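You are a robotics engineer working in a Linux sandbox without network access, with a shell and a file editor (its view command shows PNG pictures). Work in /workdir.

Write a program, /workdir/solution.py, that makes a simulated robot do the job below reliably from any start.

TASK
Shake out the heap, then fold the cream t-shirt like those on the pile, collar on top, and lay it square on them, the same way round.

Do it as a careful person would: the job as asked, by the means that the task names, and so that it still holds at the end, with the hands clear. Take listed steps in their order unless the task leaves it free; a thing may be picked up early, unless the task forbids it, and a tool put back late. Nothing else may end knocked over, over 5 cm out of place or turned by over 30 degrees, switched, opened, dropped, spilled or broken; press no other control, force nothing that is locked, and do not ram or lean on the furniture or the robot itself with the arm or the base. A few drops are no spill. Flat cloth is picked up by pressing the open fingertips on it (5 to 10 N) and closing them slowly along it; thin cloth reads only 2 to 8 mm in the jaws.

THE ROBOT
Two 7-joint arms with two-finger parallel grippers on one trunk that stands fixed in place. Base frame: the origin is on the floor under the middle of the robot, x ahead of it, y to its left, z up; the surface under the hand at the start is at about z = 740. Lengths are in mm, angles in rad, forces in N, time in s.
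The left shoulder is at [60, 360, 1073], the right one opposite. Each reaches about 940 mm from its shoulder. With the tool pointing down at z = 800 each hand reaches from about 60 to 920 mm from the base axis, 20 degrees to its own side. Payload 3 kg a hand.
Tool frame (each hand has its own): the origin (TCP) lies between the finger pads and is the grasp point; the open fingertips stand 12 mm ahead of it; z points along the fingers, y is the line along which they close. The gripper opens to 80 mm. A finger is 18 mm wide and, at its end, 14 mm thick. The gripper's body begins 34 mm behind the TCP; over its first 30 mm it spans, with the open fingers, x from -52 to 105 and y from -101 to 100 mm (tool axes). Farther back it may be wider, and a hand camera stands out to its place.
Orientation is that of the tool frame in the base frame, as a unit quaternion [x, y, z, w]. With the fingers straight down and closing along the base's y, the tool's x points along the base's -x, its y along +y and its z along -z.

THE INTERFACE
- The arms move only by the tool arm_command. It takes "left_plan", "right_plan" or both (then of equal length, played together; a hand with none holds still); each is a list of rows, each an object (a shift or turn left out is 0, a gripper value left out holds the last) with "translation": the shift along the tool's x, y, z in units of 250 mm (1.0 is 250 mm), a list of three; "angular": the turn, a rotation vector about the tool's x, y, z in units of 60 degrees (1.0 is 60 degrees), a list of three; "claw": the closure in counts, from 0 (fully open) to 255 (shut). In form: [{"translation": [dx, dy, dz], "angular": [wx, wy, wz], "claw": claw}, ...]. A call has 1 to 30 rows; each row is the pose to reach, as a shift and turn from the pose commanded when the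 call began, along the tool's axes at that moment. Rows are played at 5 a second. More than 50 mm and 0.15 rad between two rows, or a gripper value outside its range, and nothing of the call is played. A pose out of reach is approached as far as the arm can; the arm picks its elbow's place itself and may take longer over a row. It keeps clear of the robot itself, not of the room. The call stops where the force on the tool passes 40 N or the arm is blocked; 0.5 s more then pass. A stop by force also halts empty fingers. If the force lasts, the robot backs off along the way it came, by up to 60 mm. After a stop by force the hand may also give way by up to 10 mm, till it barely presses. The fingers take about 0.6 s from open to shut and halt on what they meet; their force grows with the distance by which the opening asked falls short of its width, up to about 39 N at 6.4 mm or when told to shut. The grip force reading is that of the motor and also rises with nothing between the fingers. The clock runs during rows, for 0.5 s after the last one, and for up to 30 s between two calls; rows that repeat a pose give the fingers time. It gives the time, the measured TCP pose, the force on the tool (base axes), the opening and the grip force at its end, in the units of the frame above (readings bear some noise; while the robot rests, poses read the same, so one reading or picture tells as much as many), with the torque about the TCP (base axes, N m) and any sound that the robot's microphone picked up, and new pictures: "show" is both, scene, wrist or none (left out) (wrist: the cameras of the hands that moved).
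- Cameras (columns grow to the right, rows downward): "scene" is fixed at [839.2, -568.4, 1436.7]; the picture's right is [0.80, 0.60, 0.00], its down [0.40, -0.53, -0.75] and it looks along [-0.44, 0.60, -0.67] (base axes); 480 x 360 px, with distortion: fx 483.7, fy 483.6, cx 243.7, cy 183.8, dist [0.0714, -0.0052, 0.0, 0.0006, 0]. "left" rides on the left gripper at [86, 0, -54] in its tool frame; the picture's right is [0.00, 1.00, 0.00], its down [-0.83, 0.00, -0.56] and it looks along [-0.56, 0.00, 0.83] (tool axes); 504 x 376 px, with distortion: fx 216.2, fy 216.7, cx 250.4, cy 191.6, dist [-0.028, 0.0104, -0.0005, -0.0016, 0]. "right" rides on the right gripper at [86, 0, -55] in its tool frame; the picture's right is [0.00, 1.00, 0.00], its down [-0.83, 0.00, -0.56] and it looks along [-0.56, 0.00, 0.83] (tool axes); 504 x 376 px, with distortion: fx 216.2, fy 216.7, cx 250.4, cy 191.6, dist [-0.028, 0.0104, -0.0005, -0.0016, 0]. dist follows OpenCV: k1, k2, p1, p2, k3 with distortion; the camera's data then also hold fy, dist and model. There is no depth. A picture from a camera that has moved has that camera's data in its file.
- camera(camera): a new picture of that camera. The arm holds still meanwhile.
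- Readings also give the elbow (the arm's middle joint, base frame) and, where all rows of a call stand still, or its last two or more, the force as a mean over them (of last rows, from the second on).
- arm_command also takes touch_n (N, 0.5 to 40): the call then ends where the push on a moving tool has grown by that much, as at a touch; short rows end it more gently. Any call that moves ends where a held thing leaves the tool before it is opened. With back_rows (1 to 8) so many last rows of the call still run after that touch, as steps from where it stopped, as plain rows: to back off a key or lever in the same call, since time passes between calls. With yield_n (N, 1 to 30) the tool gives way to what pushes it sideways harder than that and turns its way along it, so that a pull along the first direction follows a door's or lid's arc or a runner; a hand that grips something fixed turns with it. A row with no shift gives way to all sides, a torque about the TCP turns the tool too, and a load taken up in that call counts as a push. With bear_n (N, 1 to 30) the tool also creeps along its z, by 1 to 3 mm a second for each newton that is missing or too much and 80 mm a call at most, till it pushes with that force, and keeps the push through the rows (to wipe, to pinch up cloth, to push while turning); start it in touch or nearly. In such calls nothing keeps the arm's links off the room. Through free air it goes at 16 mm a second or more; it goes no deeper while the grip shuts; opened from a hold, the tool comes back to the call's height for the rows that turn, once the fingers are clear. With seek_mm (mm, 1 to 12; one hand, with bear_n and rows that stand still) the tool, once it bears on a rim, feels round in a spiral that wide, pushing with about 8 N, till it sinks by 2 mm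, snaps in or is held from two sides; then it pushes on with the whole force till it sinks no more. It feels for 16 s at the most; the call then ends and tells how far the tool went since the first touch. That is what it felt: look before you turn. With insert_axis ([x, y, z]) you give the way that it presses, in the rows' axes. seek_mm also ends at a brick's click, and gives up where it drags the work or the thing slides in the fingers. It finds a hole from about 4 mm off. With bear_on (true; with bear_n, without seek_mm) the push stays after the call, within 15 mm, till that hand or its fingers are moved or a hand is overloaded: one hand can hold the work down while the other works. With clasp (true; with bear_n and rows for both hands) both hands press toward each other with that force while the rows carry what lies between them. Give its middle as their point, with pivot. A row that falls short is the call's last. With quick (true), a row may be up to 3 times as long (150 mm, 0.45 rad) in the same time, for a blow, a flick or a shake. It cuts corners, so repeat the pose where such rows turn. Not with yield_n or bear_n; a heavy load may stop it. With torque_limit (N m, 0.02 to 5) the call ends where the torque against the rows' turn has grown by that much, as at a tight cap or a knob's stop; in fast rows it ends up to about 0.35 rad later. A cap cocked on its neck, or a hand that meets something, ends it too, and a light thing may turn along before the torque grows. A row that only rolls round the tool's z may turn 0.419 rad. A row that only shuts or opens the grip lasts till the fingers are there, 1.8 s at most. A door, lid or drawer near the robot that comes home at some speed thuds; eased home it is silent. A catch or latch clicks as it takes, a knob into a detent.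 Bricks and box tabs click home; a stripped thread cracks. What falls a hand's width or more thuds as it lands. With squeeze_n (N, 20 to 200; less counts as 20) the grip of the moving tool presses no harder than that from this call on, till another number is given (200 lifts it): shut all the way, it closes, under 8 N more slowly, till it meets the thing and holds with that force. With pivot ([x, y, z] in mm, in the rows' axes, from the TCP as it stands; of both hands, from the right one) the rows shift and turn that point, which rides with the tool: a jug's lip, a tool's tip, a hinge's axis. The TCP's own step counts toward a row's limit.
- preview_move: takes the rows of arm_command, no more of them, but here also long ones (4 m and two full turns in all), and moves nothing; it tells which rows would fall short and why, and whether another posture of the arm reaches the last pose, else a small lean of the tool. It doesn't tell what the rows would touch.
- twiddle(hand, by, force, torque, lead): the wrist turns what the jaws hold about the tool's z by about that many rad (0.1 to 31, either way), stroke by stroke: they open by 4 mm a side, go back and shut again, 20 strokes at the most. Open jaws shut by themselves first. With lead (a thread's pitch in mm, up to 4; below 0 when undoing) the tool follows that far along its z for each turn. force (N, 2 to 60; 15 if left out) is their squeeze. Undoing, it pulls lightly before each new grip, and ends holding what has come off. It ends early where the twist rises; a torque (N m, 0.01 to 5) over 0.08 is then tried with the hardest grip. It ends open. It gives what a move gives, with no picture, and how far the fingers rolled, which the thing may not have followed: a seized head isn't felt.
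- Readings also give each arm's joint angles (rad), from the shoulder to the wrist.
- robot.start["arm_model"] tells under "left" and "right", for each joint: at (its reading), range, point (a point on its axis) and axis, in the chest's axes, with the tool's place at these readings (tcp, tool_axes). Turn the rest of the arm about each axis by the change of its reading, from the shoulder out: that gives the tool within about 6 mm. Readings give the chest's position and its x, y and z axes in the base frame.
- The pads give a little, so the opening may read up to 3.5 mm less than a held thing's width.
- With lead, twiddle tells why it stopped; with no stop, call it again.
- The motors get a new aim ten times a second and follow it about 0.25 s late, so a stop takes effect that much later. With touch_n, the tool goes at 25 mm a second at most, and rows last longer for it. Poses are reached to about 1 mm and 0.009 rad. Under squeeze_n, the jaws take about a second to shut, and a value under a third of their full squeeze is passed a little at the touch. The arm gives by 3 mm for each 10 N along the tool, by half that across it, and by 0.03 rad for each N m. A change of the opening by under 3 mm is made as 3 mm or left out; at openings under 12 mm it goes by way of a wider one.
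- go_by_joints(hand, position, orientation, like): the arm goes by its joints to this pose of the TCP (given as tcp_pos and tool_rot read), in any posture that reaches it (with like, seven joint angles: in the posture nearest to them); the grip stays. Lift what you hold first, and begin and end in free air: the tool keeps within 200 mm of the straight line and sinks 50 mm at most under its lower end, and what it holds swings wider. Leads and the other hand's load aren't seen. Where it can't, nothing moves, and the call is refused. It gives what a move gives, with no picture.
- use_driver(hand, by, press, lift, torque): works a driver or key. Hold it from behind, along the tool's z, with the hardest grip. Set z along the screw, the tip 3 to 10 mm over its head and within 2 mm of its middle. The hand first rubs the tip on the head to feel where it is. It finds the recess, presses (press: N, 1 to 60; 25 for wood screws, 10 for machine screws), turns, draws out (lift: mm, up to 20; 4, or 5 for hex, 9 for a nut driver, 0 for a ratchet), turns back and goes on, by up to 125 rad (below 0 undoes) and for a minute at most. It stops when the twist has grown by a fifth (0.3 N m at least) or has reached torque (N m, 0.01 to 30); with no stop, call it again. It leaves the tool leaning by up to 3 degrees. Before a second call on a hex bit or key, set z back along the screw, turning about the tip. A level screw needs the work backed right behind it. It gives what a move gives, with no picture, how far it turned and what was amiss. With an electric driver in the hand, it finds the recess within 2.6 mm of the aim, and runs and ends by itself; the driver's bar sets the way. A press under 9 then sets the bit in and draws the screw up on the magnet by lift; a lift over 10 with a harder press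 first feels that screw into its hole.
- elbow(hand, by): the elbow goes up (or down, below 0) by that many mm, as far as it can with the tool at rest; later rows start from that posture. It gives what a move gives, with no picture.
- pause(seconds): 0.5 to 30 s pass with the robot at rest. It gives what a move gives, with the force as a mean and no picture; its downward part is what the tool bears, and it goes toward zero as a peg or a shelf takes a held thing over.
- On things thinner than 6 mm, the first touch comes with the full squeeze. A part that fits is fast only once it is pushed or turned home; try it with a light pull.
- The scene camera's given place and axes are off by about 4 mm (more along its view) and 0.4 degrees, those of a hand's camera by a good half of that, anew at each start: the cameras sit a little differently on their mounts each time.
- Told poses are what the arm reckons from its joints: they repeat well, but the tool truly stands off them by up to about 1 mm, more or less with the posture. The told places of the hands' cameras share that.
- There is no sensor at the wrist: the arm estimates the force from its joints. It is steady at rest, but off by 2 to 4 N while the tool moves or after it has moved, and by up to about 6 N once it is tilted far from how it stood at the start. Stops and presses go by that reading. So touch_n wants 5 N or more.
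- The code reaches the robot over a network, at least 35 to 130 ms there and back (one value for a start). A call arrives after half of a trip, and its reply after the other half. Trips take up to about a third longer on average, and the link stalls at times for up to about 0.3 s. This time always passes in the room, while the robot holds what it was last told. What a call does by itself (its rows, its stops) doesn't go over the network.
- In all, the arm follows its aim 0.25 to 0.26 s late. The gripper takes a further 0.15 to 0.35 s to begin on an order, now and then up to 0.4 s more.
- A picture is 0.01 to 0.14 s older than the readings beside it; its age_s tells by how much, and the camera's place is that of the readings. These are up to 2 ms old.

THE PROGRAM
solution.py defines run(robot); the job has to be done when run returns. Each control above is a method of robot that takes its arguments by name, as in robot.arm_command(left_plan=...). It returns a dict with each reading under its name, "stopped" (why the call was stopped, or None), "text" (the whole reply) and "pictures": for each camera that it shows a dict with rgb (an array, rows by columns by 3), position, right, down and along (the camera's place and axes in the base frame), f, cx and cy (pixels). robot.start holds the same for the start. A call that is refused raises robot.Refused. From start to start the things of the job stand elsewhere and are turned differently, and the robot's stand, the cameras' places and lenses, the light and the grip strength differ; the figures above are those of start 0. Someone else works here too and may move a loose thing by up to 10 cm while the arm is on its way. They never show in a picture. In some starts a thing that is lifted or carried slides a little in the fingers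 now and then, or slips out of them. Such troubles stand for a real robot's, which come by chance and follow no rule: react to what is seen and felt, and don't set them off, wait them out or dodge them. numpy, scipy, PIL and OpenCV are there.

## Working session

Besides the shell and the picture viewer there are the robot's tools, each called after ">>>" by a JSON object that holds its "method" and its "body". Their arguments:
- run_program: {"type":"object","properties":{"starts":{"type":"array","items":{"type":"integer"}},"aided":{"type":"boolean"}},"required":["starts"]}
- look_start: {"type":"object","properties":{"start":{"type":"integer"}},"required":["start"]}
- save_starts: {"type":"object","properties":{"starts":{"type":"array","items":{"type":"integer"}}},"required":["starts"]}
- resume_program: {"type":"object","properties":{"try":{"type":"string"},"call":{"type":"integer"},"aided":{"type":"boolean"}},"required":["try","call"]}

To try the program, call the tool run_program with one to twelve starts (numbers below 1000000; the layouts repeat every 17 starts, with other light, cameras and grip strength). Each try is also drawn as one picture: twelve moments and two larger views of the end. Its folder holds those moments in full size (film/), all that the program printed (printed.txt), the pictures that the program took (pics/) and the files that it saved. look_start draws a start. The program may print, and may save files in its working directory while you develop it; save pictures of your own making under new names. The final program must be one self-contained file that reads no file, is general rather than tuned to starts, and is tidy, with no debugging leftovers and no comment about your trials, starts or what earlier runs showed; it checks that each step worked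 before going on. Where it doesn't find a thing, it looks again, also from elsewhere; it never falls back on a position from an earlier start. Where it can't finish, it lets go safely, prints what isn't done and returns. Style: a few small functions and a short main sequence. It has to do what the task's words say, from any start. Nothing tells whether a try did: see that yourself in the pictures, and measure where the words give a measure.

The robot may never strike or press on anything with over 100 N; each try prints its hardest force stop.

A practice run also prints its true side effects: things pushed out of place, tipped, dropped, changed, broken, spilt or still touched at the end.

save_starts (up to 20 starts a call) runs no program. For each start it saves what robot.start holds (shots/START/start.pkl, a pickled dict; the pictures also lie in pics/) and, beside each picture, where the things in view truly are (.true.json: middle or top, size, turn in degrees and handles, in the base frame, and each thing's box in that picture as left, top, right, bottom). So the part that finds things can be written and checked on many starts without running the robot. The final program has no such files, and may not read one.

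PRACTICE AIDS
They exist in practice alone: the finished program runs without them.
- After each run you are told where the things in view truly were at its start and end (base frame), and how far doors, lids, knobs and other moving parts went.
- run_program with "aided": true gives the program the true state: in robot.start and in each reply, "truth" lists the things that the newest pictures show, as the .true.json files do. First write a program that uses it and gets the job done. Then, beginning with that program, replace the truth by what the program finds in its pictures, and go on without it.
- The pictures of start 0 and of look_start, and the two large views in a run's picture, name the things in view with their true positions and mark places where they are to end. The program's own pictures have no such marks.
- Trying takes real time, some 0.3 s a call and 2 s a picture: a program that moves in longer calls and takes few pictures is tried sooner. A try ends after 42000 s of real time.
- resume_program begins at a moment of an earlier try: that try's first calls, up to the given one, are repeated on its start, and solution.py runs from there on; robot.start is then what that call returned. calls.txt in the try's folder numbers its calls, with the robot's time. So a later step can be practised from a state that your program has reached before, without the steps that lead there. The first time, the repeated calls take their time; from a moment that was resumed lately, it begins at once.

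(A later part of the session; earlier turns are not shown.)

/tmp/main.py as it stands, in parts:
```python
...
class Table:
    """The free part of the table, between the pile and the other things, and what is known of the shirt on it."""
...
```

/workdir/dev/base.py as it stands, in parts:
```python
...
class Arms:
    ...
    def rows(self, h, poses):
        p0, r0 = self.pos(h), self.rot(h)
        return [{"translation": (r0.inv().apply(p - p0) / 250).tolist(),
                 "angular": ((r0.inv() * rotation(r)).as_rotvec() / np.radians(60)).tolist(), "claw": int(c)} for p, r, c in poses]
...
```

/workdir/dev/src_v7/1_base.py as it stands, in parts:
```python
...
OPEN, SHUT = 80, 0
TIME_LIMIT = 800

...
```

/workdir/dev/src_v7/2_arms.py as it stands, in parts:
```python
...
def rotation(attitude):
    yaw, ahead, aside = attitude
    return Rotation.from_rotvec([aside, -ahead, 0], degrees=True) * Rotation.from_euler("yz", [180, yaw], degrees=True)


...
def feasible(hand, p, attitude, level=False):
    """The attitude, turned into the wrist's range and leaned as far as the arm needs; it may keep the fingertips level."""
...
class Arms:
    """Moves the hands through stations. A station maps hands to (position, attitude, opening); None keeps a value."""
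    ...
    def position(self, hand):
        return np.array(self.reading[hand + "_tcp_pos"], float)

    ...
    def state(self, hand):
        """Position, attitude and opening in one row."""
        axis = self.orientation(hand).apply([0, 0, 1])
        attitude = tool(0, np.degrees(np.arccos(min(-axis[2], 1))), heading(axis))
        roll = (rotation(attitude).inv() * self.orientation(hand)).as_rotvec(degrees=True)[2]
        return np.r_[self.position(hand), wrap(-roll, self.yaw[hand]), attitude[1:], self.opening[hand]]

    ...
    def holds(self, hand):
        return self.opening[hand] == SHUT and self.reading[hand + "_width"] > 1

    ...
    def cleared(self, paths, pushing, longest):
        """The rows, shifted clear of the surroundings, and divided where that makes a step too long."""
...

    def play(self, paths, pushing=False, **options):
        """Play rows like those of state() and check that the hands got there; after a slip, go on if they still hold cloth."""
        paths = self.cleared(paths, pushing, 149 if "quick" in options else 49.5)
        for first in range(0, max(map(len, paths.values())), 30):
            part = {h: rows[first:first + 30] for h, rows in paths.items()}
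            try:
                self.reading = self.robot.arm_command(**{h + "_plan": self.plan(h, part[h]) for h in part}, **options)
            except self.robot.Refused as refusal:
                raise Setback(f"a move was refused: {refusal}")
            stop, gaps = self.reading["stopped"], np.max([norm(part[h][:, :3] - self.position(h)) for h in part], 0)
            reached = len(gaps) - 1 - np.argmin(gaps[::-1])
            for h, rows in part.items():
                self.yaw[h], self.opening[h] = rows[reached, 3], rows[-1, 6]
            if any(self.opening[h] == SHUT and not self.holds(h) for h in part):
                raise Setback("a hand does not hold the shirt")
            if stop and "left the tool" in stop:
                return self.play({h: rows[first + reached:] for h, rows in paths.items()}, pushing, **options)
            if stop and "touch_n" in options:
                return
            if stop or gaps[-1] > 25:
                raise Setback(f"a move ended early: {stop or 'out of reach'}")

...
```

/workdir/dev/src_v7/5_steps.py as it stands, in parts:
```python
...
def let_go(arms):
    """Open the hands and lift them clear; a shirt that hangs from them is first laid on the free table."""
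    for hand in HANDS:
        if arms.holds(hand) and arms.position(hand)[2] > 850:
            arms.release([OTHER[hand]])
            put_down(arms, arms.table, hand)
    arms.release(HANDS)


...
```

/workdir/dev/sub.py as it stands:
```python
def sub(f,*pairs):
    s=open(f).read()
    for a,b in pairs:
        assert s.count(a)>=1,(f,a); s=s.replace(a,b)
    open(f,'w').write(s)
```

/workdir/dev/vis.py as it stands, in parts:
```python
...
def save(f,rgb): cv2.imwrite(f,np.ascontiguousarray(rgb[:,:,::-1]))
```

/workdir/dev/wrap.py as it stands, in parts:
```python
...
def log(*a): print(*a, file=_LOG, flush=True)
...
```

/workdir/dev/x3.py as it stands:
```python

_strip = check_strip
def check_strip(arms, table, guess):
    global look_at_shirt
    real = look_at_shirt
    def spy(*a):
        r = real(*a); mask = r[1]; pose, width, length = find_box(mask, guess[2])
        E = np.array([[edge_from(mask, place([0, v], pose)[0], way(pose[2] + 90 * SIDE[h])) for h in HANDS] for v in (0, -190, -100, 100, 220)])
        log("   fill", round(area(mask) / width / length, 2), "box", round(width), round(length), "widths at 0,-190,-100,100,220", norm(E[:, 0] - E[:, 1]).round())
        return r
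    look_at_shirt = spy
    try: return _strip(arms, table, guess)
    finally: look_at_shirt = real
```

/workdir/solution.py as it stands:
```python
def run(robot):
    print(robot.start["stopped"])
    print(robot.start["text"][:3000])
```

```bash
cd /workdir; python3 - <<'E'
exec(open('dev/sub.py').read())
sub('src/2_arms.py',('''    def play(self, paths, pushing=False, **options):
        """Play rows like those of state() and check that the hands got there; after a slip, go on if they still hold cloth."""
        paths = self.cleared(paths, pushing, 149 if "quick" in options else 49.5)
''','''    def play(self, paths, pushing=False, shortcuts=2, **options):
        """Play rows like those of state() and check that the hands got there.

        After a slip they go on if they still hold cloth. Where the arms are in each other's way they cut the corner.
        """
        paths = self.cleared(paths, pushing, 149 if "quick" in options else 49.5)
'''),('''            if stop and "left the tool" in stop:
                return self.play({h: rows[first + reached:] for h, rows in paths.items()}, pushing, **options)
''','''            if stop and "left the tool" in stop:
                return self.play({h: rows[first + reached:] for h, rows in paths.items()}, pushing, shortcuts, **options)
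            if not stop and gaps[-1] > 25 and shortcuts and reached + 3 < len(gaps):
                return self.play({h: rows[first + reached + 3:] for h, rows in paths.items()}, pushing, shortcuts - 1, **options)
'''))
sub('src/5_steps.py',('''    for hand in HANDS:
        if arms.holds(hand) and arms.position(hand)[2] > 850:''','''    for hand in sorted(HANDS, key=lambda h: -arms.position(h)[0]):
        if arms.holds(hand) and arms.position(hand)[2] > 850:'''),
('''a shirt that hangs from them is first laid on the free table."""''','''a shirt that hangs from them is first laid on the free table by the farther hand."""'''))
E
cat src/[0-9]_*.py dev/wrap.py dev/x3.py > solution.py; cat >> solution.py <<'E'

CLOCK_LIMIT = 200
def survey(arms):
    return Table(332.0, 120.0, vec(618.9, -597, 32), vec(590, -196))
class _Lie: by_shoulders, mask = vec(831.7, -225.8, -7.1), None
_shake_out, _fold_sides, _first = shake_out, fold_sides, []
def shake_out(*a):
    if _first: raise _TimeUp
    return _Lie
def fold_sides(arms, table, lie, fold, plan):
    global edge_from
    _first.append(1); real, pinch, robot = edge_from, Arms.pinch, arms.robot
    ahead = way(lie.by_shoulders[2])
    edge_from = lambda mask, p, d: vec(800, -123) + 22 * ahead if d @ ahead > 0 else vec(373, -77) - 20 * ahead
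    def fake(self, station, opening):
        self.reading = dict(robot.start)
        for h, (p, attitude) in station.items():
            self.reading[h + "_tcp_pos"], self.reading[h + "_tool_rot"] = at(p, 755), rotation(attitude).as_quat()
            self.yaw[h], self.opening[h] = feasible(h, p, attitude)[0], SHUT
        class Once:
            Refused = robot.Refused
            def arm_command(s, **k):
                log("faked rows", len(k["left_plan"])); arms.robot = robot; return robot.start
        arms.robot = Once()
    Arms.pinch = fake
    try: _fold_sides(arms, table, lie, fold, plan)
    finally: edge_from, Arms.pinch = real, pinch
E
```

```text
(no output)
```

>>> {"method": "resume_program", "body": {"try": "041_start297", "call": 109}}

```text
start 297: the program ran to its end; ended at 332 s after 35 calls; force stops 0; side effects: none; picture: runs/045_start297/film.png
truly, at the start (base frame, mm): cream t-shirt middle [591.0, -298.0, 773.0], its own corners (two of the hem, then the upper outer ends) [[575.0, -347.0, 775.0], [561.0, -327.0, 741.0], [589.0, -257.0, 741.0], [640.0, -407.0, 751.0]], the middle of its top edge [654.0, -291.0, 742.0], 17% lying open; folded cream t-shirt middle [623.0, -598.0, 771.0], turned -58.0 degrees; small green olive panel middle [524.0, 157.0, 800.0], turned -90.0 degrees; folded cream t-shirt middle [628.0, -589.0, 750.0], turned -61.0 degrees; small blue lily panel middle [594.0, 185.0, 800.0], turned -90.0 degrees; brass finial nut middle [434.0, 160.0, 754.0], turned 90.0 degrees; small red jug panel middle [664.0, 213.0, 800.0], turned -90.0 degrees; brass finial nut middle [434.0, 225.0, 754.0], turned 90.0 degrees
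truly, at the end (base frame, mm): cream t-shirt middle [611.0, -586.0, 795.0], its own corners (two of the hem, then the upper outer ends) [[678.0, -478.0, 786.0], [736.0, -590.0, 789.0], [647.0, -552.0, 788.0], [676.0, -575.0, 795.0]], the middle of its top edge [713.0, -523.0, 783.0], 29% lying open; folded cream t-shirt middle [618.0, -587.0, 771.0], turned -62.0 degrees; folded cream t-shirt middle [628.0, -585.0, 750.0], turned -63.0 degrees; small green olive panel middle [524.0, 157.0, 800.0], turned -90.0 degrees; small blue lily panel middle [594.0, 185.0, 800.0], turned -90.0 degrees; brass finial nut middle [434.0, 225.0, 754.0], turned 90.0 degrees; small red jug panel middle [664.0, 213.0, 800.0], turned -90.0 degrees; brass finial nut middle [434.0, 160.0, 754.0], turned 90.0 degrees; gilt cornice middle [469.0, 440.0, 748.0], turned -90.0 degrees; green marble plinth middle [569.0, 440.0, 823.0], turned -90.0 degrees; gilt gable middle [399.0, 500.0, 767.0], turned -90.0 degrees
The shirt lies folded on the pile.
```

```bash
cd /workdir; cat src/[0-9]_*.py > solution.py; cut -c1-200 runs/045_start297/log.txt
```

```text
   * plan_fold ((1, -1), [852.0, -273.0, -25.0], [546.9, -445.0, 18.7])
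faked rows 17
1 [247] fold_sides/fold_sides l [467, 21, 1150] w4.3 g9 f3 r [832, -216, 1151] w3.5 g27 f2 
   guard left [  0. -19.  -0.] at [462.  16. 770.] fold_sides rows 20 20
2 [252] fold_sides/fold_sides l [462, -2, 770] w4.3 g9 f1 r [858, -169, 770] w3.5 g27 f1 
3 [253] release/set_jaws l [462, -2, 771] w32.2 g0 f1 r [858, -169, 771] w31.6 g0 f0 
4 [254] fold_sides/release l [462, -3, 841] w32.2 g0 f1 r [858, -169, 841] w31.6 g0 f1 
5 [258] spy/look_at_shirt l [561, 21, 1080] w80.0 g0 f2 r [558, -357, 1079] w80.0 g0 f1 
6 pic left
7 pic right
   * look_at_shirt (, <area 94908>)
   * find_box ([638.3, -166.2, -23.7], 206.5, 494.4)
   fill 0.93 box 206 494 widths at 0,-190,-100,100,220 [202. 194. 201. 198. 201.]
   * find_box ([638.3, -166.2, -23.7], 206.5, 494.4)
8 [261] locate_pile/look_at_pile r [638, -597, 1080] w80.0 g0 f2 
9 [263] look_at_pile/unwind r [638, -597, 1080] w80.0 g0 f2 
10 pic right
   * find_box ([618.6, -596.8, 32.0], 203.7, 227.5)
11 [268] slide_pile l [451, 300, 1120] w80.0 g0 f2 r [700, -726, 800] w80.0 g0 f1 
12 [270] slide_pile r [699, -726, 757] w80.0 g0 f1 
13 [274] slide_pile r [584, -556, 756] w80.0 g0 f1 
14 [276] slide_pile r [604, -613, 930] w80.0 g0 f1 
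15 [280] locate_pile/look_at_pile r [566, -445, 1079] w80.0 g0 f1 
16 pic right
   * find_box ([539.2, -446.4, 24.4], 202.3, 226.6)
17 [284] spy/look_at_shirt l [561, 28, 1080] w80.0 g0 f2 r [560, -353, 1080] w80.0 g0 f1 
18 pic left
19 pic right
   * look_at_shirt (, <area 95172>)
   * find_box ([638.6, -166.4, -23.8], 207.0, 493.7)
   fill 0.93 box 207 494 widths at 0,-190,-100,100,220 [203. 191. 201. 199. 202.]
   * find_box ([638.6, -166.4, -23.8], 207.0, 493.7)
20 [287] lay_on_pile/pinch l [672, -92, 768] w58.9 g0 f2 r [604, -242, 768] w58.9 g0 f1 
21 [288] lay_on_pile/pinch l [671, -93, 757] w58.9 g0 f2 r [605, -242, 758] w58.9 g0 f2 
22 [298] lay_on_pile/pinch l [672, -95, 756] w7.0 g6 f9 r [606, -242, 756] w7.2 g6 f9 
23 [302] lay_on_pile l [625, -314, 1059] w6.7 g5 f3 r [696, -467, 1061] w6.7 g5 f1 
24 [305] lay_on_pile l [414, -411, 818] w6.7 g6 f1 r [484, -563, 817] w6.7 g4 f1 
25 [306] release/set_jaws l [414, -410, 819] w31.6 g0 f0 r [484, -564, 818] w31.6 g0 f1 
26 [308] lay_on_pile/release l [414, -410, 889] w31.6 g0 f3 r [485, -564, 888] w31.6 g0 f1 
27 [312] check_stack/look_at_pile l [450, 299, 1121] w77.7 g0 f2 r [559, -447, 1080] w77.7 g0 f1 
28 [314] look_at_pile/unwind r [559, -446, 1080] w77.7 g0 f2 
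29 pic right
   * find_box ([538.3, -442.4, 25.5], 229.6, 235.5)
30 [319] return_pile/slide_pile l [450, 300, 1120] w77.7 g0 f2 r [475, -306, 800] w77.7 g0 f1 
31 [321] return_pile/slide_pile r [475, -305, 758] w77.7 g0 f1 
32 [325] return_pile/slide_pile r [556, -493, 756] w77.7 g0 f2 
33 [327] return_pile/slide_pile r [525, -442, 930] w77.7 g0 f0 
34 [331] locate_pile/look_at_pile r [639, -597, 1080] w77.7 g0 f1 
35 pic right
   * find_box ([612.5, -582.7, 30.1], 230.3, 235.4)
!! The shirt lies folded on the pile.
```

View /workdir/runs/045_start297/film.png

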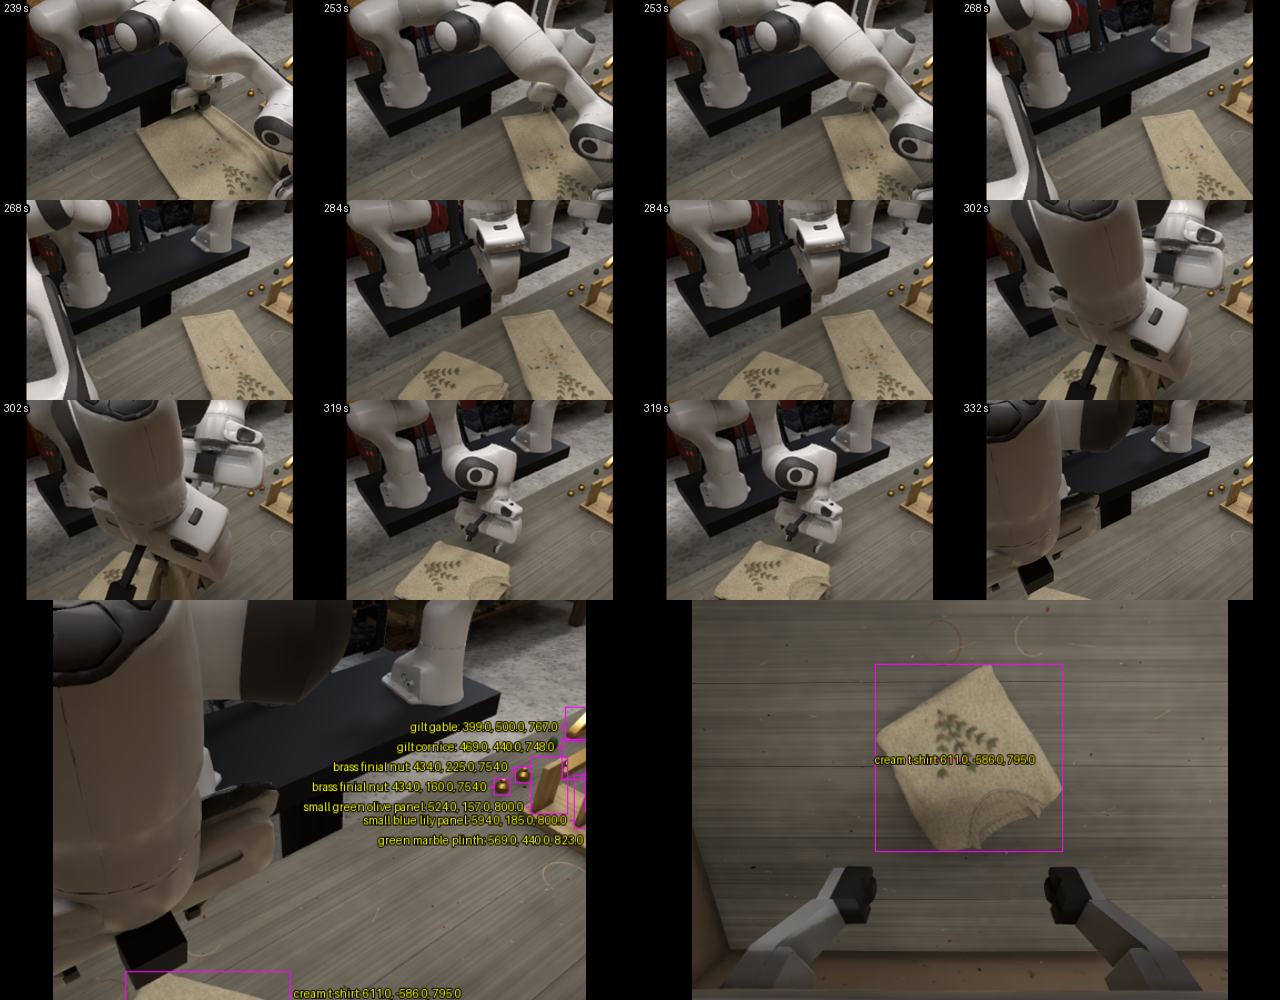

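```bash
cd /workdir; python3 dev/replay.py 041 292; cp /tmp/a.png /tmp/b.png; python3 dev/replay.py 041 295; python3 -c "
from PIL import Image
a,b=Image.open('/tmp/b.png'),Image.open('/tmp/a.png'); W=Image.new('RGB',(max(a.width,b.width),a.height+b.height)); W.paste(a,(0,0)); W.paste(b,(0,a.height)); W.save('/tmp/a.png')"
```

```text
0 call (7, 8.9) a 28 hem 21.4 sh 24.0 sleeve False face -1
1 call (18, 29.8) a 38 hem 15.5 sh 24.0 sleeve False face 1
2 call (41, 76.8) a 67 hem 15.4 sh 24.0 sleeve False face 1
3 call (54, 109.0) a 147 hem 6.2 sh 11.1 sleeve False face -1 pose [ 930. -238.    6.] reach hem False 2317 [ 0. 14.] sh True 9461 [0. 0.]
4 call (59, 113.9) a 147 hem 6.1 sh 11.1 sleeve False face -1 pose [ 929. -236.    6.] reach hem False 2680 [ 0. 15.] sh True 10582 [0. 0.]
5 call (69, 134.7) a 65 hem 13.2 sh 12.0 sleeve False face -1
6 call (91, 185.4) a 85 hem 12.5 sh 10.0 sleeve False face -1
7 call (106, 219.8) a 134 hem 8.4 sh 3.2 sleeve False face 1
8 call (122, 255.3) a 132 hem 7.4 sh 4.1 sleeve False face 1 pose [ 819. -171.   -6.] reach hem True 3187 [10.  0.] sh True 135 [0. 0.]
9 call (137, 290.0) a 132 hem 7.5 sh 3.9 sleeve False face 1 pose [ 801. -150.   -3.] reach hem True 3663 [9. 0.] sh True 343 [0. 0.]
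10 call (159, 337.9) a 115 hem 6.7 sh 13.2 sleeve True face -1 pose [ 943. -130.   19.] reach hem True 0 [0. 0.] sh True 875 [0. 0.]
11 call (173, 370.3) a 133 hem 2.7 sh 11.1 sleeve False face 1 pose [ 890. -193.    9.] reach hem True 0 [0. 0.] sh True 1609 [0. 0.]
12 call (186, 398.5) a 168 hem 2.1 sh 2.1 sleeve False face 1 pose [ 810. -187.   -6.] reach hem True 2663 [0. 0.] sh True 1263 [0. 0.]
13 call (196, 423.9) a 95 hem 10.1 sh 4.8 sleeve False face 1
14 call (207, 446.1) a 95 hem 10.2 sh 4.9 sleeve False face 1
0 call (7, 8.1) a 26 hem 21.4 sh 24.0 sleeve False face -1
1 call (30, 59.2) a 79 hem 10.9 sh 24.0 sleeve False face 1
2 call (43, 86.5) a 148 hem 5.3 sh 10.2 sleeve False face -1 pose [908. 239.   5.] reach hem True 0 [0. 0.] sh True 24192 [0. 0.]
3 call (55, 112.9) a 128 hem 4.6 sh 9.3 sleeve False face -1 pose [813. 183.   4.] reach hem True 2395 [0. 0.] sh True 351 [0. 0.]
4 call (79, 170.8) a 65 hem 15.3 sh 9.6 sleeve False face 1
5 call (103, 221.7) a 115 hem 6.7 sh 24.0 sleeve True face -1 pose [914. 242.   1.] reach hem True 0 [0. 0.] sh True 8106 [0. 0.]
6 call (116, 248.4) a 128 hem 2.2 sh 11.1 sleeve False face 1 pose [890. 213.  -6.] reach hem True 0 [0. 0.] sh True 989 [0. 0.]
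7 call (129, 277.2) a 165 hem 2.5 sh 1.1 sleeve False face 1 pose [811. 167.   5.] reach hem True 2293 [0. 0.] sh True 446 [0. 0.]
8 call (139, 305.8) a 87 hem 10.4 sh 5.4 sleeve False face 1
```

View /tmp/a.png

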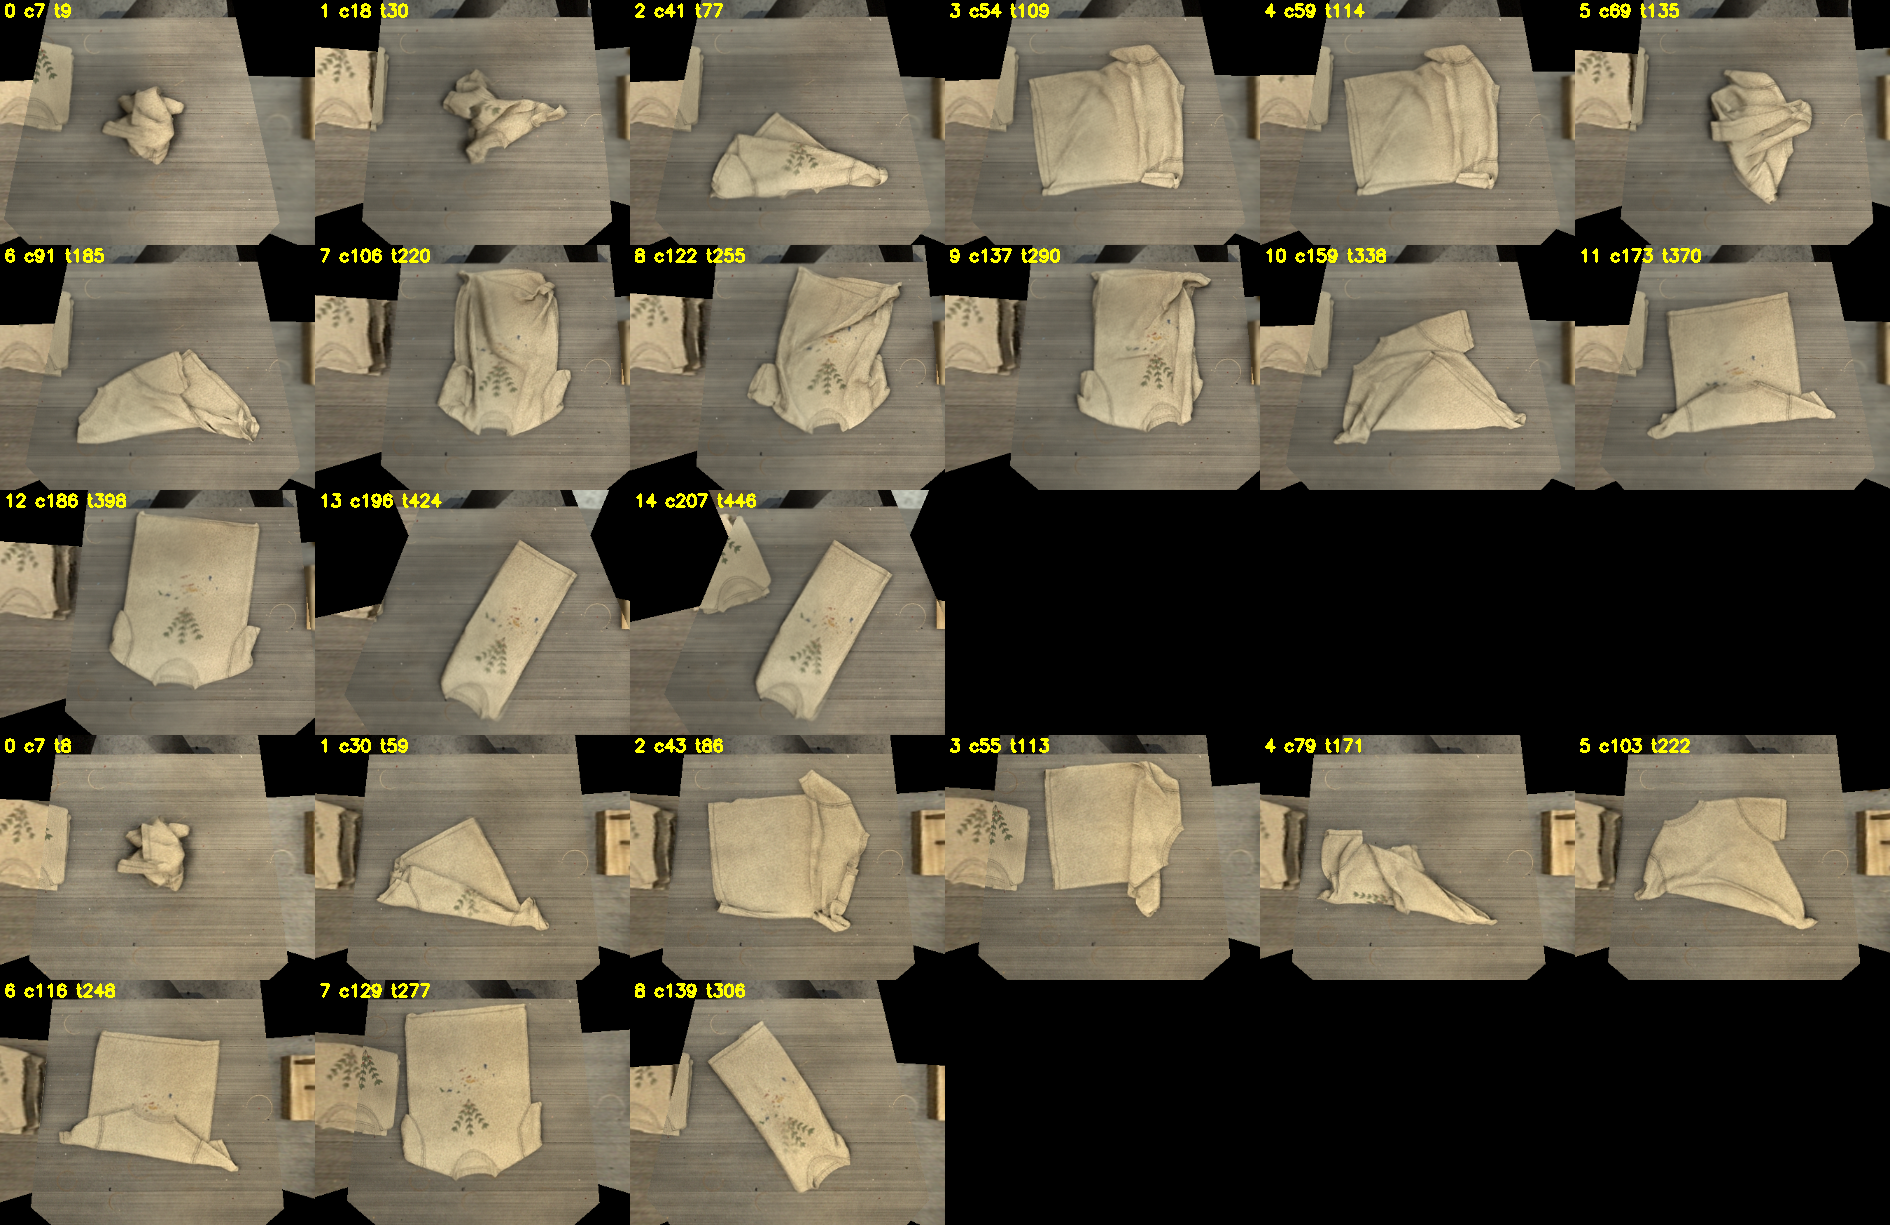

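```bash
cd /workdir; sed -i 's/^TIME_LIMIT = 800/TIME_LIMIT = 1200/' src/1_base.py; cp -r src dev/src_v8; bash dev/all.sh dev/x3.py | grep -v "margin" | sort | uniq -c | sort -rn | head -24; BADSTACK=1 LINES_MAX=200 bash dev/all.sh dev/x3.py | grep -v "margin\|^start" | cut -c1-90 | sort | uniq -c | sort -rn | head; cat src/[0-9]_*.py > solution.py; cp solution.py dev/final_v8.py; diff dev/final_v7.py solution.py; awk 'length>140' solution.py | wc -l
```

```text
     17 The shirt lies folded on the pile.
      1 start 9: 122s 62 calls
      1 start 8: 173s 87 calls
      1 start 7: 124s 62 calls
      1 start 6: 129s 64 calls
      1 start 5: 160s 77 calls
      1 start 4: 122s 61 calls
      1 start 3: 171s 88 calls
      1 start 2: 125s 63 calls
      1 start 1: 152s 77 calls
      1 start 16: 153s 77 calls
      1 start 15: 124s 62 calls
      1 start 14: 123s 62 calls
      1 start 13: 121s 62 calls
      1 start 12: 156s 77 calls
      1 start 11: 125s 63 calls
      1 start 10: 130s 61 calls
      1 start 0: 156s 77 calls
      1   start 10 call 44 t=95 fold_sides: arms gap 17 at L[ 746.  254. 1111.] R[ 317.  178. 1111.]
     17 The shirt lies folded on the pile.
     17 Setback: the shirt does not lie square on the pile
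      1   start 10 call 44 t=95 fold_sides: arms gap 17 at L[ 746.  254. 1111.] R[ 317.  178. 1111
      1   start 10 call 114 t=243 fold_sides: arms gap 17 at L[ 745.  254. 1111.] R[ 318.  178. 11
17c17
< TIME_LIMIT = 800
---
> TIME_LIMIT = 1200
178,179c178,182
<     def play(self, paths, pushing=False, **options):
<         """Play rows like those of state() and check that the hands got there; after a slip, go on if they still hold cloth."""
---
>     def play(self, paths, pushing=False, shortcuts=2, **options):
>         """Play rows like those of state() and check that the hands got there.
> 
>         After a slip they go on if they still hold cloth. Where the arms are in each other's way they cut the corner.
>         """
194c197,199
<                 return self.play({h: rows[first + reached:] for h, rows in paths.items()}, pushing, **options)
---
>                 return self.play({h: rows[first + reached:] for h, rows in paths.items()}, pushing, shortcuts, **options)
>             if not stop and gaps[-1] > 25 and shortcuts and reached + 3 < len(gaps):
>                 return self.play({h: rows[first + reached + 3:] for h, rows in paths.items()}, pushing, shortcuts - 1, **options)
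1008,1009c1013,1014
<     """Open the hands and lift them clear; a shirt that hangs from them is first laid on the free table."""
<     for hand in HANDS:
---
>     """Open the hands and lift them clear; a shirt that hangs from them is first laid on the free table by the farther hand."""
>     for hand in sorted(HANDS, key=lambda h: -arms.position(h)[0]):
0
```

>>> {"method": "run_program", "body": {"starts": [301,302,303,304,305,306,307,308,309,311,314,316]}}

```text
start 301: the program ran to its end; ended at 187 s after 79 calls; force stops 0; side effects: none; picture: runs/046_start301/film.png
truly, at the start (base frame, mm): cream t-shirt middle [595.0, -133.0, 773.0], its own corners (two of the hem, then the upper outer ends) [[564.0, -174.0, 775.0], [557.0, -150.0, 741.0], [606.0, -93.0, 741.0], [607.0, -252.0, 751.0]], the middle of its top edge [657.0, -145.0, 742.0], 18% lying open; small blue lily panel middle [494.0, 385.0, 800.0], turned -90.0 degrees; small red jug panel middle [564.0, 413.0, 800.0], turned -90.0 degrees; folded cream t-shirt middle [491.0, -556.0, 771.0], turned -112.0 degrees; folded cream t-shirt middle [501.0, -552.0, 750.0], turned -114.0 degrees
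truly, at the end (base frame, mm): cream t-shirt middle [486.0, -546.0, 796.0], its own corners (two of the hem, then the upper outer ends) [[601.0, -553.0, 789.0], [561.0, -604.0, 786.0], [525.0, -565.0, 793.0], [519.0, -607.0, 814.0]], the middle of its top edge [592.0, -602.0, 783.0], 27% lying open; folded cream t-shirt middle [489.0, -547.0, 771.0], turned -115.0 degrees; small green olive panel middle [424.0, 357.0, 800.0], turned -90.0 degrees; folded cream t-shirt middle [495.0, -548.0, 750.0], turned -118.0 degrees
The shirt lies folded on the pile.

start 302: the program ran to its end; ended at 178 s after 76 calls; force stops 0; side effects: none; picture: runs/046_start302/film.png
truly, at the start (base frame, mm): cream t-shirt middle [559.0, 141.0, 773.0], its own corners (two of the hem, then the upper outer ends) [[535.0, 96.0, 775.0], [524.0, 118.0, 741.0], [564.0, 181.0, 741.0], [588.0, 25.0, 751.0]], the middle of its top edge [622.0, 137.0, 742.0], 18% lying open; folded cream t-shirt middle [419.0, -190.0, 771.0], turned -108.0 degrees; small blue lily panel middle [494.0, 585.0, 800.0], turned -90.0 degrees; small green olive panel middle [424.0, 557.0, 800.0], turned -90.0 degrees; folded cream t-shirt middle [429.0, -190.0, 750.0], turned -110.0 degrees; small red jug panel middle [564.0, 613.0, 800.0], turned -90.0 degrees
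truly, at the end (base frame, mm): cream t-shirt middle [404.0, -187.0, 795.0], its own corners (two of the hem, then the upper outer ends) [[518.0, -192.0, 791.0], [476.0, -280.0, 797.0], [464.0, -195.0, 807.0], [444.0, -211.0, 789.0]], the middle of its top edge [523.0, -223.0, 783.0], 29% lying open; folded cream t-shirt middle [419.0, -190.0, 771.0], turned -108.0 degrees; folded cream t-shirt middle [429.0, -190.0, 750.0], turned -110.0 degrees
The shirt lies folded on the pile.

start 303: the program ran to its end; ended at 152 s after 64 calls; force stops 0; side effects: none; picture: runs/046_start303/film.png
truly, at the start (base frame, mm): cream t-shirt middle [547.0, 103.0, 773.0], its own corners (two of the hem, then the upper outer ends) [[536.0, 53.0, 775.0], [520.0, 71.0, 741.0], [541.0, 143.0, 741.0], [607.0, -1.0, 751.0]], the middle of its top edge [608.0, 117.0, 742.0], 17% lying open; small green olive panel middle [424.0, 557.0, 800.0], turned -90.0 degrees; folded cream t-shirt middle [544.0, -327.0, 771.0], turned -78.0 degrees; small blue lily panel middle [494.0, 585.0, 800.0], turned -90.0 degrees; folded cream t-shirt middle [555.0, -315.0, 750.0], turned -81.0 degrees; small red jug panel middle [564.0, 613.0, 800.0], turned -90.0 degrees; brass finial nut middle [334.0, 560.0, 754.0], turned 90.0 degrees; brass finial nut middle [334.0, 625.0, 754.0], turned 90.0 degrees
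truly, at the end (base frame, mm): cream t-shirt middle [534.0, -331.0, 794.0], its own corners (two of the hem, then the upper outer ends) [[623.0, -303.0, 806.0], [632.0, -362.0, 803.0], [579.0, -294.0, 798.0], [586.0, -335.0, 790.0]], the middle of its top edge [653.0, -304.0, 784.0], 28% lying open; folded cream t-shirt middle [544.0, -327.0, 771.0], turned -78.0 degrees; folded cream t-shirt middle [555.0, -315.0, 750.0], turned -81.0 degrees; small green olive panel middle [424.0, 557.0, 800.0], turned -90.0 degrees; small blue lily panel middle [494.0, 585.0, 800.0], turned -90.0 degrees
The shirt lies folded on the pile.

start 304: the program ran to its end; ended at 175 s after 78 calls; force stops 0; side effects: none; picture: runs/046_start304/film.png
truly, at the start (base frame, mm): cream t-shirt middle [565.0, 250.0, 773.0], its own corners (two of the hem, then the upper outer ends) [[545.0, 203.0, 775.0], [532.0, 225.0, 741.0], [567.0, 291.0, 741.0], [604.0, 137.0, 751.0]], the middle of its top edge [628.0, 252.0, 742.0], 18% lying open; folded cream t-shirt middle [552.0, -162.0, 771.0], turned -105.0 degrees; folded cream t-shirt middle [562.0, -162.0, 750.0], turned -108.0 degrees; small green olive panel middle [424.0, 657.0, 800.0], turned -90.0 degrees; brass finial nut middle [334.0, 660.0, 754.0], turned 90.0 degrees; small blue lily panel middle [494.0, 685.0, 800.0], turned -90.0 degrees
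truly, at the end (base frame, mm): cream t-shirt middle [541.0, -165.0, 795.0], its own corners (two of the hem, then the upper outer ends) [[653.0, -164.0, 793.0], [621.0, -234.0, 799.0], [609.0, -148.0, 806.0], [590.0, -176.0, 788.0]], the middle of its top edge [662.0, -185.0, 785.0], 27% lying open; folded cream t-shirt middle [552.0, -162.0, 771.0], turned -105.0 degrees; folded cream t-shirt middle [562.0, -162.0, 750.0], turned -108.0 degrees
The shirt lies folded on the pile.

start 305: the program ran to its end; ended at 200 s after 84 calls; force stops 0; side effects: none; picture: runs/046_start305/film.png
truly, at the start (base frame, mm): cream t-shirt middle [524.0, -61.0, 773.0], its own corners (two of the hem, then the upper outer ends) [[492.0, -102.0, 775.0], [486.0, -77.0, 741.0], [537.0, -23.0, 741.0], [531.0, -181.0, 751.0]], the middle of its top edge [586.0, -77.0, 742.0], 18% lying open; small blue lily panel middle [494.0, 385.0, 800.0], turned -90.0 degrees; folded cream t-shirt middle [498.0, -436.0, 771.0], turned -104.0 degrees; small green olive panel middle [424.0, 357.0, 800.0], turned -90.0 degrees; small red jug panel middle [564.0, 413.0, 800.0], turned -90.0 degrees; folded cream t-shirt middle [508.0, -438.0, 750.0], turned -107.0 degrees; brass finial nut middle [334.0, 360.0, 754.0], turned 90.0 degrees; brass finial nut middle [334.0, 425.0, 754.0], turned 90.0 degrees
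truly, at the end (base frame, mm): cream t-shirt middle [478.0, -424.0, 794.0], its own corners (two of the hem, then the upper outer ends) [[599.0, -407.0, 790.0], [558.0, -494.0, 798.0], [519.0, -426.0, 787.0], [513.0, -483.0, 801.0]], the middle of its top edge [599.0, -444.0, 784.0], 28% lying open; folded cream t-shirt middle [493.0, -431.0, 771.0], turned -103.0 degrees; small green olive panel middle [424.0, 357.0, 800.0], turned -90.0 degrees; folded cream t-shirt middle [501.0, -438.0, 750.0], turned -107.0 degrees; small blue lily panel middle [494.0, 385.0, 800.0], turned -90.0 degrees; small red jug panel middle [564.0, 413.0, 800.0], turned -90.0 degrees; brass finial nut middle [334.0, 360.0, 754.0], turned 90.0 degrees; brass finial nut middle [334.0, 425.0, 754.0], turned 90.0 degrees
The shirt lies folded on the pile.

start 306: the program ran to its end; ended at 189 s after 80 calls; force stops 0; side effects: none; picture: runs/046_start306/film.png
truly, at the start (base frame, mm): cream t-shirt middle [598.0, -161.0, 773.0], its own corners (two of the hem, then the upper outer ends) [[569.0, -204.0, 775.0], [561.0, -180.0, 741.0], [608.0, -122.0, 741.0], [614.0, -280.0, 751.0]], the middle of its top edge [661.0, -173.0, 742.0], 17% lying open; folded cream t-shirt middle [543.0, -515.0, 771.0], turned -81.0 degrees; folded cream t-shirt middle [555.0, -504.0, 750.0], turned -84.0 degrees; small blue lily panel middle [594.0, 285.0, 800.0], turned -90.0 degrees; small green olive panel middle [524.0, 257.0, 800.0], turned -90.0 degrees; small red jug panel middle [664.0, 313.0, 800.0], turned -90.0 degrees; brass finial nut middle [434.0, 260.0, 754.0], turned 90.0 degrees; brass finial nut middle [434.0, 325.0, 754.0], turned 90.0 degrees
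truly, at the end (base frame, mm): cream t-shirt middle [535.0, -505.0, 795.0], its own corners (two of the hem, then the upper outer ends) [[635.0, -441.0, 790.0], [639.0, -544.0, 798.0], [598.0, -496.0, 792.0], [603.0, -516.0, 802.0]], the middle of its top edge [653.0, -479.0, 783.0], 29% lying open; folded cream t-shirt middle [540.0, -505.0, 771.0], turned -82.0 degrees; folded cream t-shirt middle [552.0, -503.0, 750.0], turned -85.0 degrees; small green olive panel middle [524.0, 257.0, 800.0], turned -90.0 degrees; small blue lily panel middle [594.0, 285.0, 800.0], turned -90.0 degrees; brass finial nut middle [434.0, 325.0, 754.0], turned 90.0 degrees; brass finial nut middle [434.0, 260.0, 754.0], turned 90.0 degrees; small red jug panel middle [664.0, 313.0, 800.0], turned -90.0 degrees; gilt cornice middle [469.0, 540.0, 748.0], turned -90.0 degrees
The shirt lies folded on the pile.

start 307: the program ran to its end; ended at 186 s after 80 calls; force stops 0; side effects: none; picture: runs/046_start307/film.png
truly, at the start (base frame, mm): cream t-shirt middle [592.0, -62.0, 773.0], its own corners (two of the hem, then the upper outer ends) [[581.0, -112.0, 775.0], [565.0, -93.0, 741.0], [587.0, -22.0, 741.0], [651.0, -167.0, 751.0]], the middle of its top edge [654.0, -49.0, 742.0], 18% lying open; folded cream t-shirt middle [477.0, -438.0, 771.0], turned -108.0 degrees; folded cream t-shirt middle [487.0, -437.0, 750.0], turned -111.0 degrees; small green olive panel middle [424.0, 357.0, 800.0], turned -90.0 degrees; small blue lily panel middle [494.0, 385.0, 800.0], turned -90.0 degrees; brass finial nut middle [334.0, 360.0, 754.0], turned 90.0 degrees
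truly, at the end (base frame, mm): cream t-shirt middle [465.0, -427.0, 796.0], its own corners (two of the hem, then the upper outer ends) [[575.0, -432.0, 795.0], [545.0, -508.0, 790.0], [506.0, -438.0, 794.0], [517.0, -472.0, 812.0]], the middle of its top edge [573.0, -476.0, 783.0], 28% lying open; folded cream t-shirt middle [471.0, -435.0, 771.0], turned -112.0 degrees; small green olive panel middle [424.0, 357.0, 800.0], turned -90.0 degrees; folded cream t-shirt middle [479.0, -435.0, 750.0], turned -116.0 degrees; small blue lily panel middle [494.0, 385.0, 800.0], turned -90.0 degrees; small red jug panel middle [564.0, 413.0, 800.0], turned -90.0 degrees; brass finial nut middle [334.0, 360.0, 754.0], turned 90.0 degrees; brass finial nut middle [334.0, 425.0, 754.0], turned 90.0 degrees
The shirt lies folded on the pile.

start 308: the program ran to its end; ended at 221 s after 101 calls; force stops 0; side effects: none; picture: runs/046_start308/film.png
truly, at the start (base frame, mm): cream t-shirt middle [604.0, 213.0, 773.0], its own corners (two of the hem, then the upper outer ends) [[599.0, 162.0, 775.0], [580.0, 179.0, 741.0], [594.0, 253.0, 741.0], [675.0, 117.0, 751.0]], the middle of its top edge [664.0, 234.0, 742.0], 17% lying open; folded cream t-shirt middle [531.0, -205.0, 771.0], turned -100.0 degrees; folded cream t-shirt middle [540.0, -210.0, 750.0], turned -102.0 degrees; small green olive panel middle [474.0, 657.0, 800.0], turned -90.0 degrees; small blue lily panel middle [544.0, 685.0, 800.0], turned -90.0 degrees; small red jug panel middle [614.0, 713.0, 800.0], turned -90.0 degrees; brass finial nut middle [384.0, 660.0, 754.0], turned 90.0 degrees
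truly, at the end (base frame, mm): cream t-shirt middle [524.0, -206.0, 795.0], its own corners (two of the hem, then the upper outer ends) [[629.0, -199.0, 794.0], [613.0, -272.0, 795.0], [581.0, -182.0, 800.0], [578.0, -222.0, 786.0]], the middle of its top edge [645.0, -233.0, 782.0], 28% lying open; folded cream t-shirt middle [531.0, -205.0, 771.0], turned -100.0 degrees; folded cream t-shirt middle [540.0, -210.0, 750.0], turned -102.0 degrees
The shirt lies folded on the pile.

start 309: the program ran to its end; ended at 625 s after 267 calls; force stops 0; side effects: none; picture: runs/046_start309/film.png
truly, at the start (base frame, mm): cream t-shirt middle [589.0, -283.0, 773.0], its own corners (two of the hem, then the upper outer ends) [[555.0, -322.0, 775.0], [550.0, -297.0, 741.0], [604.0, -245.0, 741.0], [590.0, -403.0, 751.0]], the middle of its top edge [649.0, -301.0, 742.0], 17% lying open; small green olive panel middle [474.0, 207.0, 800.0], turned -90.0 degrees; folded cream t-shirt middle [481.0, -605.0, 771.0], turned -97.0 degrees; small blue lily panel middle [544.0, 235.0, 800.0], turned -90.0 degrees; folded cream t-shirt middle [491.0, -608.0, 750.0], turned -99.0 degrees; small red jug panel middle [614.0, 263.0, 800.0], turned -90.0 degrees; brass finial nut middle [384.0, 210.0, 754.0], turned 90.0 degrees
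truly, at the end (base frame, mm): cream t-shirt middle [482.0, -602.0, 796.0], its own corners (two of the hem, then the upper outer ends) [[597.0, -570.0, 785.0], [571.0, -671.0, 795.0], [536.0, -628.0, 796.0], [528.0, -615.0, 811.0]], the middle of its top edge [602.0, -616.0, 783.0], 29% lying open; folded cream t-shirt middle [489.0, -600.0, 771.0], turned -101.0 degrees; folded cream t-shirt middle [496.0, -612.0, 750.0], turned -104.0 degrees; small green olive panel middle [474.0, 207.0, 800.0], turned -90.0 degrees; small blue lily panel middle [544.0, 235.0, 800.0], turned -90.0 degrees; small red jug panel middle [614.0, 263.0, 800.0], turned -90.0 degrees; brass finial nut middle [384.0, 275.0, 754.0], turned 90.0 degrees; brass finial nut middle [384.0, 210.0, 754.0], turned 90.0 degrees; green marble plinth middle [519.0, 490.0, 823.0], turned -90.0 degrees; gilt cornice middle [419.0, 490.0, 748.0], turned -90.0 degrees
Setback: a move ended early: out of reach
Setback: a move ended early: out of reach
Setback: a move ended early: out of reach
The shirt lies folded on the pile.

start 311: the program ran to its end; ended at 191 s after 78 calls; force stops 0; side effects: none; picture: runs/046_start311/film.png
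truly, at the start (base frame, mm): cream t-shirt middle [598.0, -161.0, 773.0], its own corners (two of the hem, then the upper outer ends) [[583.0, -211.0, 775.0], [569.0, -191.0, 741.0], [595.0, -121.0, 741.0], [650.0, -269.0, 751.0]], the middle of its top edge [660.0, -152.0, 742.0], 18% lying open; small blue lily panel middle [544.0, 335.0, 800.0], turned -90.0 degrees; small green olive panel middle [474.0, 307.0, 800.0], turned -90.0 degrees; small red jug panel middle [614.0, 363.0, 800.0], turned -90.0 degrees; folded cream t-shirt middle [647.0, -552.0, 771.0], turned -120.0 degrees; folded cream t-shirt middle [657.0, -549.0, 750.0], turned -123.0 degrees
truly, at the end (base frame, mm): cream t-shirt middle [646.0, -539.0, 796.0], its own corners (two of the hem, then the upper outer ends) [[757.0, -558.0, 789.0], [716.0, -626.0, 787.0], [674.0, -565.0, 799.0], [678.0, -600.0, 810.0]], the middle of its top edge [749.0, -599.0, 783.0], 28% lying open; folded cream t-shirt middle [647.0, -544.0, 771.0], turned -121.0 degrees; small green olive panel middle [474.0, 307.0, 800.0], turned -90.0 degrees; folded cream t-shirt middle [651.0, -547.0, 750.0], turned -124.0 degrees; small blue lily panel middle [544.0, 335.0, 800.0], turned -90.0 degrees; brass finial nut middle [384.0, 310.0, 754.0], turned 90.0 degrees
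The shirt lies folded on the pile.

start 314: the program ran to its end; ended at 299 s after 126 calls; force stops 0; side effects: none; picture: runs/046_start314/film.png
truly, at the start (base frame, mm): cream t-shirt middle [591.0, -298.0, 773.0], its own corners (two of the hem, then the upper outer ends) [[575.0, -347.0, 775.0], [561.0, -327.0, 741.0], [589.0, -257.0, 741.0], [640.0, -407.0, 751.0]], the middle of its top edge [654.0, -291.0, 742.0], 17% lying open; small green olive panel middle [524.0, 157.0, 800.0], turned -90.0 degrees; small blue lily panel middle [594.0, 185.0, 800.0], turned -90.0 degrees; small red jug panel middle [664.0, 213.0, 800.0], turned -90.0 degrees; brass finial nut middle [434.0, 160.0, 754.0], turned 90.0 degrees; brass finial nut middle [434.0, 225.0, 754.0], turned 90.0 degrees; folded cream t-shirt middle [623.0, -598.0, 771.0], turned -58.0 degrees; folded cream t-shirt middle [628.0, -589.0, 750.0], turned -61.0 degrees
truly, at the end (base frame, mm): cream t-shirt middle [596.0, -611.0, 793.0], its own corners (two of the hem, then the upper outer ends) [[664.0, -506.0, 793.0], [706.0, -599.0, 791.0], [648.0, -575.0, 787.0], [663.0, -619.0, 798.0]], the middle of its top edge [707.0, -556.0, 783.0], 29% lying open; folded cream t-shirt middle [616.0, -593.0, 771.0], turned -61.0 degrees; folded cream t-shirt middle [626.0, -592.0, 750.0], turned -62.0 degrees; small green olive panel middle [524.0, 157.0, 800.0], turned -90.0 degrees; small blue lily panel middle [594.0, 185.0, 800.0], turned -90.0 degrees; brass finial nut middle [434.0, 225.0, 754.0], turned 90.0 degrees; small red jug panel middle [664.0, 213.0, 800.0], turned -90.0 degrees; brass finial nut middle [434.0, 160.0, 754.0], turned 90.0 degrees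; gilt cornice middle [469.0, 440.0, 748.0], turned -90.0 degrees; green marble plinth middle [569.0, 440.0, 823.0], turned -90.0 degrees; gilt gable middle [399.0, 500.0, 767.0], turned -90.0 degrees
The shirt lies folded on the pile.

start 316: the program ran to its end; ended at 173 s after 68 calls; force stops 0; side effects: none; picture: runs/046_start316/film.png
truly, at the start (base frame, mm): cream t-shirt middle [544.0, 329.0, 773.0], its own corners (two of the hem, then the upper outer ends) [[525.0, 281.0, 775.0], [512.0, 303.0, 741.0], [544.0, 370.0, 741.0], [586.0, 217.0, 751.0]], the middle of its top edge [607.0, 333.0, 742.0], 18% lying open; small green olive panel middle [424.0, 707.0, 800.0], turned -90.0 degrees; folded cream t-shirt middle [598.0, -57.0, 771.0], turned -69.0 degrees; folded cream t-shirt middle [606.0, -46.0, 750.0], turned -71.0 degrees; small blue lily panel middle [494.0, 735.0, 800.0], turned -90.0 degrees; brass finial nut middle [334.0, 710.0, 754.0], turned 90.0 degrees; small red jug panel middle [564.0, 763.0, 800.0], turned -90.0 degrees; brass finial nut middle [334.0, 775.0, 754.0], turned 90.0 degrees
truly, at the end (base frame, mm): cream t-shirt middle [580.0, -66.0, 794.0], its own corners (two of the hem, then the upper outer ends) [[667.0, 12.0, 797.0], [703.0, -91.0, 789.0], [624.0, -16.0, 800.0], [633.0, -68.0, 787.0]], the middle of its top edge [700.0, -25.0, 783.0], 29% lying open; folded cream t-shirt middle [598.0, -57.0, 771.0], turned -69.0 degrees; folded cream t-shirt middle [606.0, -46.0, 750.0], turned -71.0 degrees
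The shirt lies folded on the pile.
```

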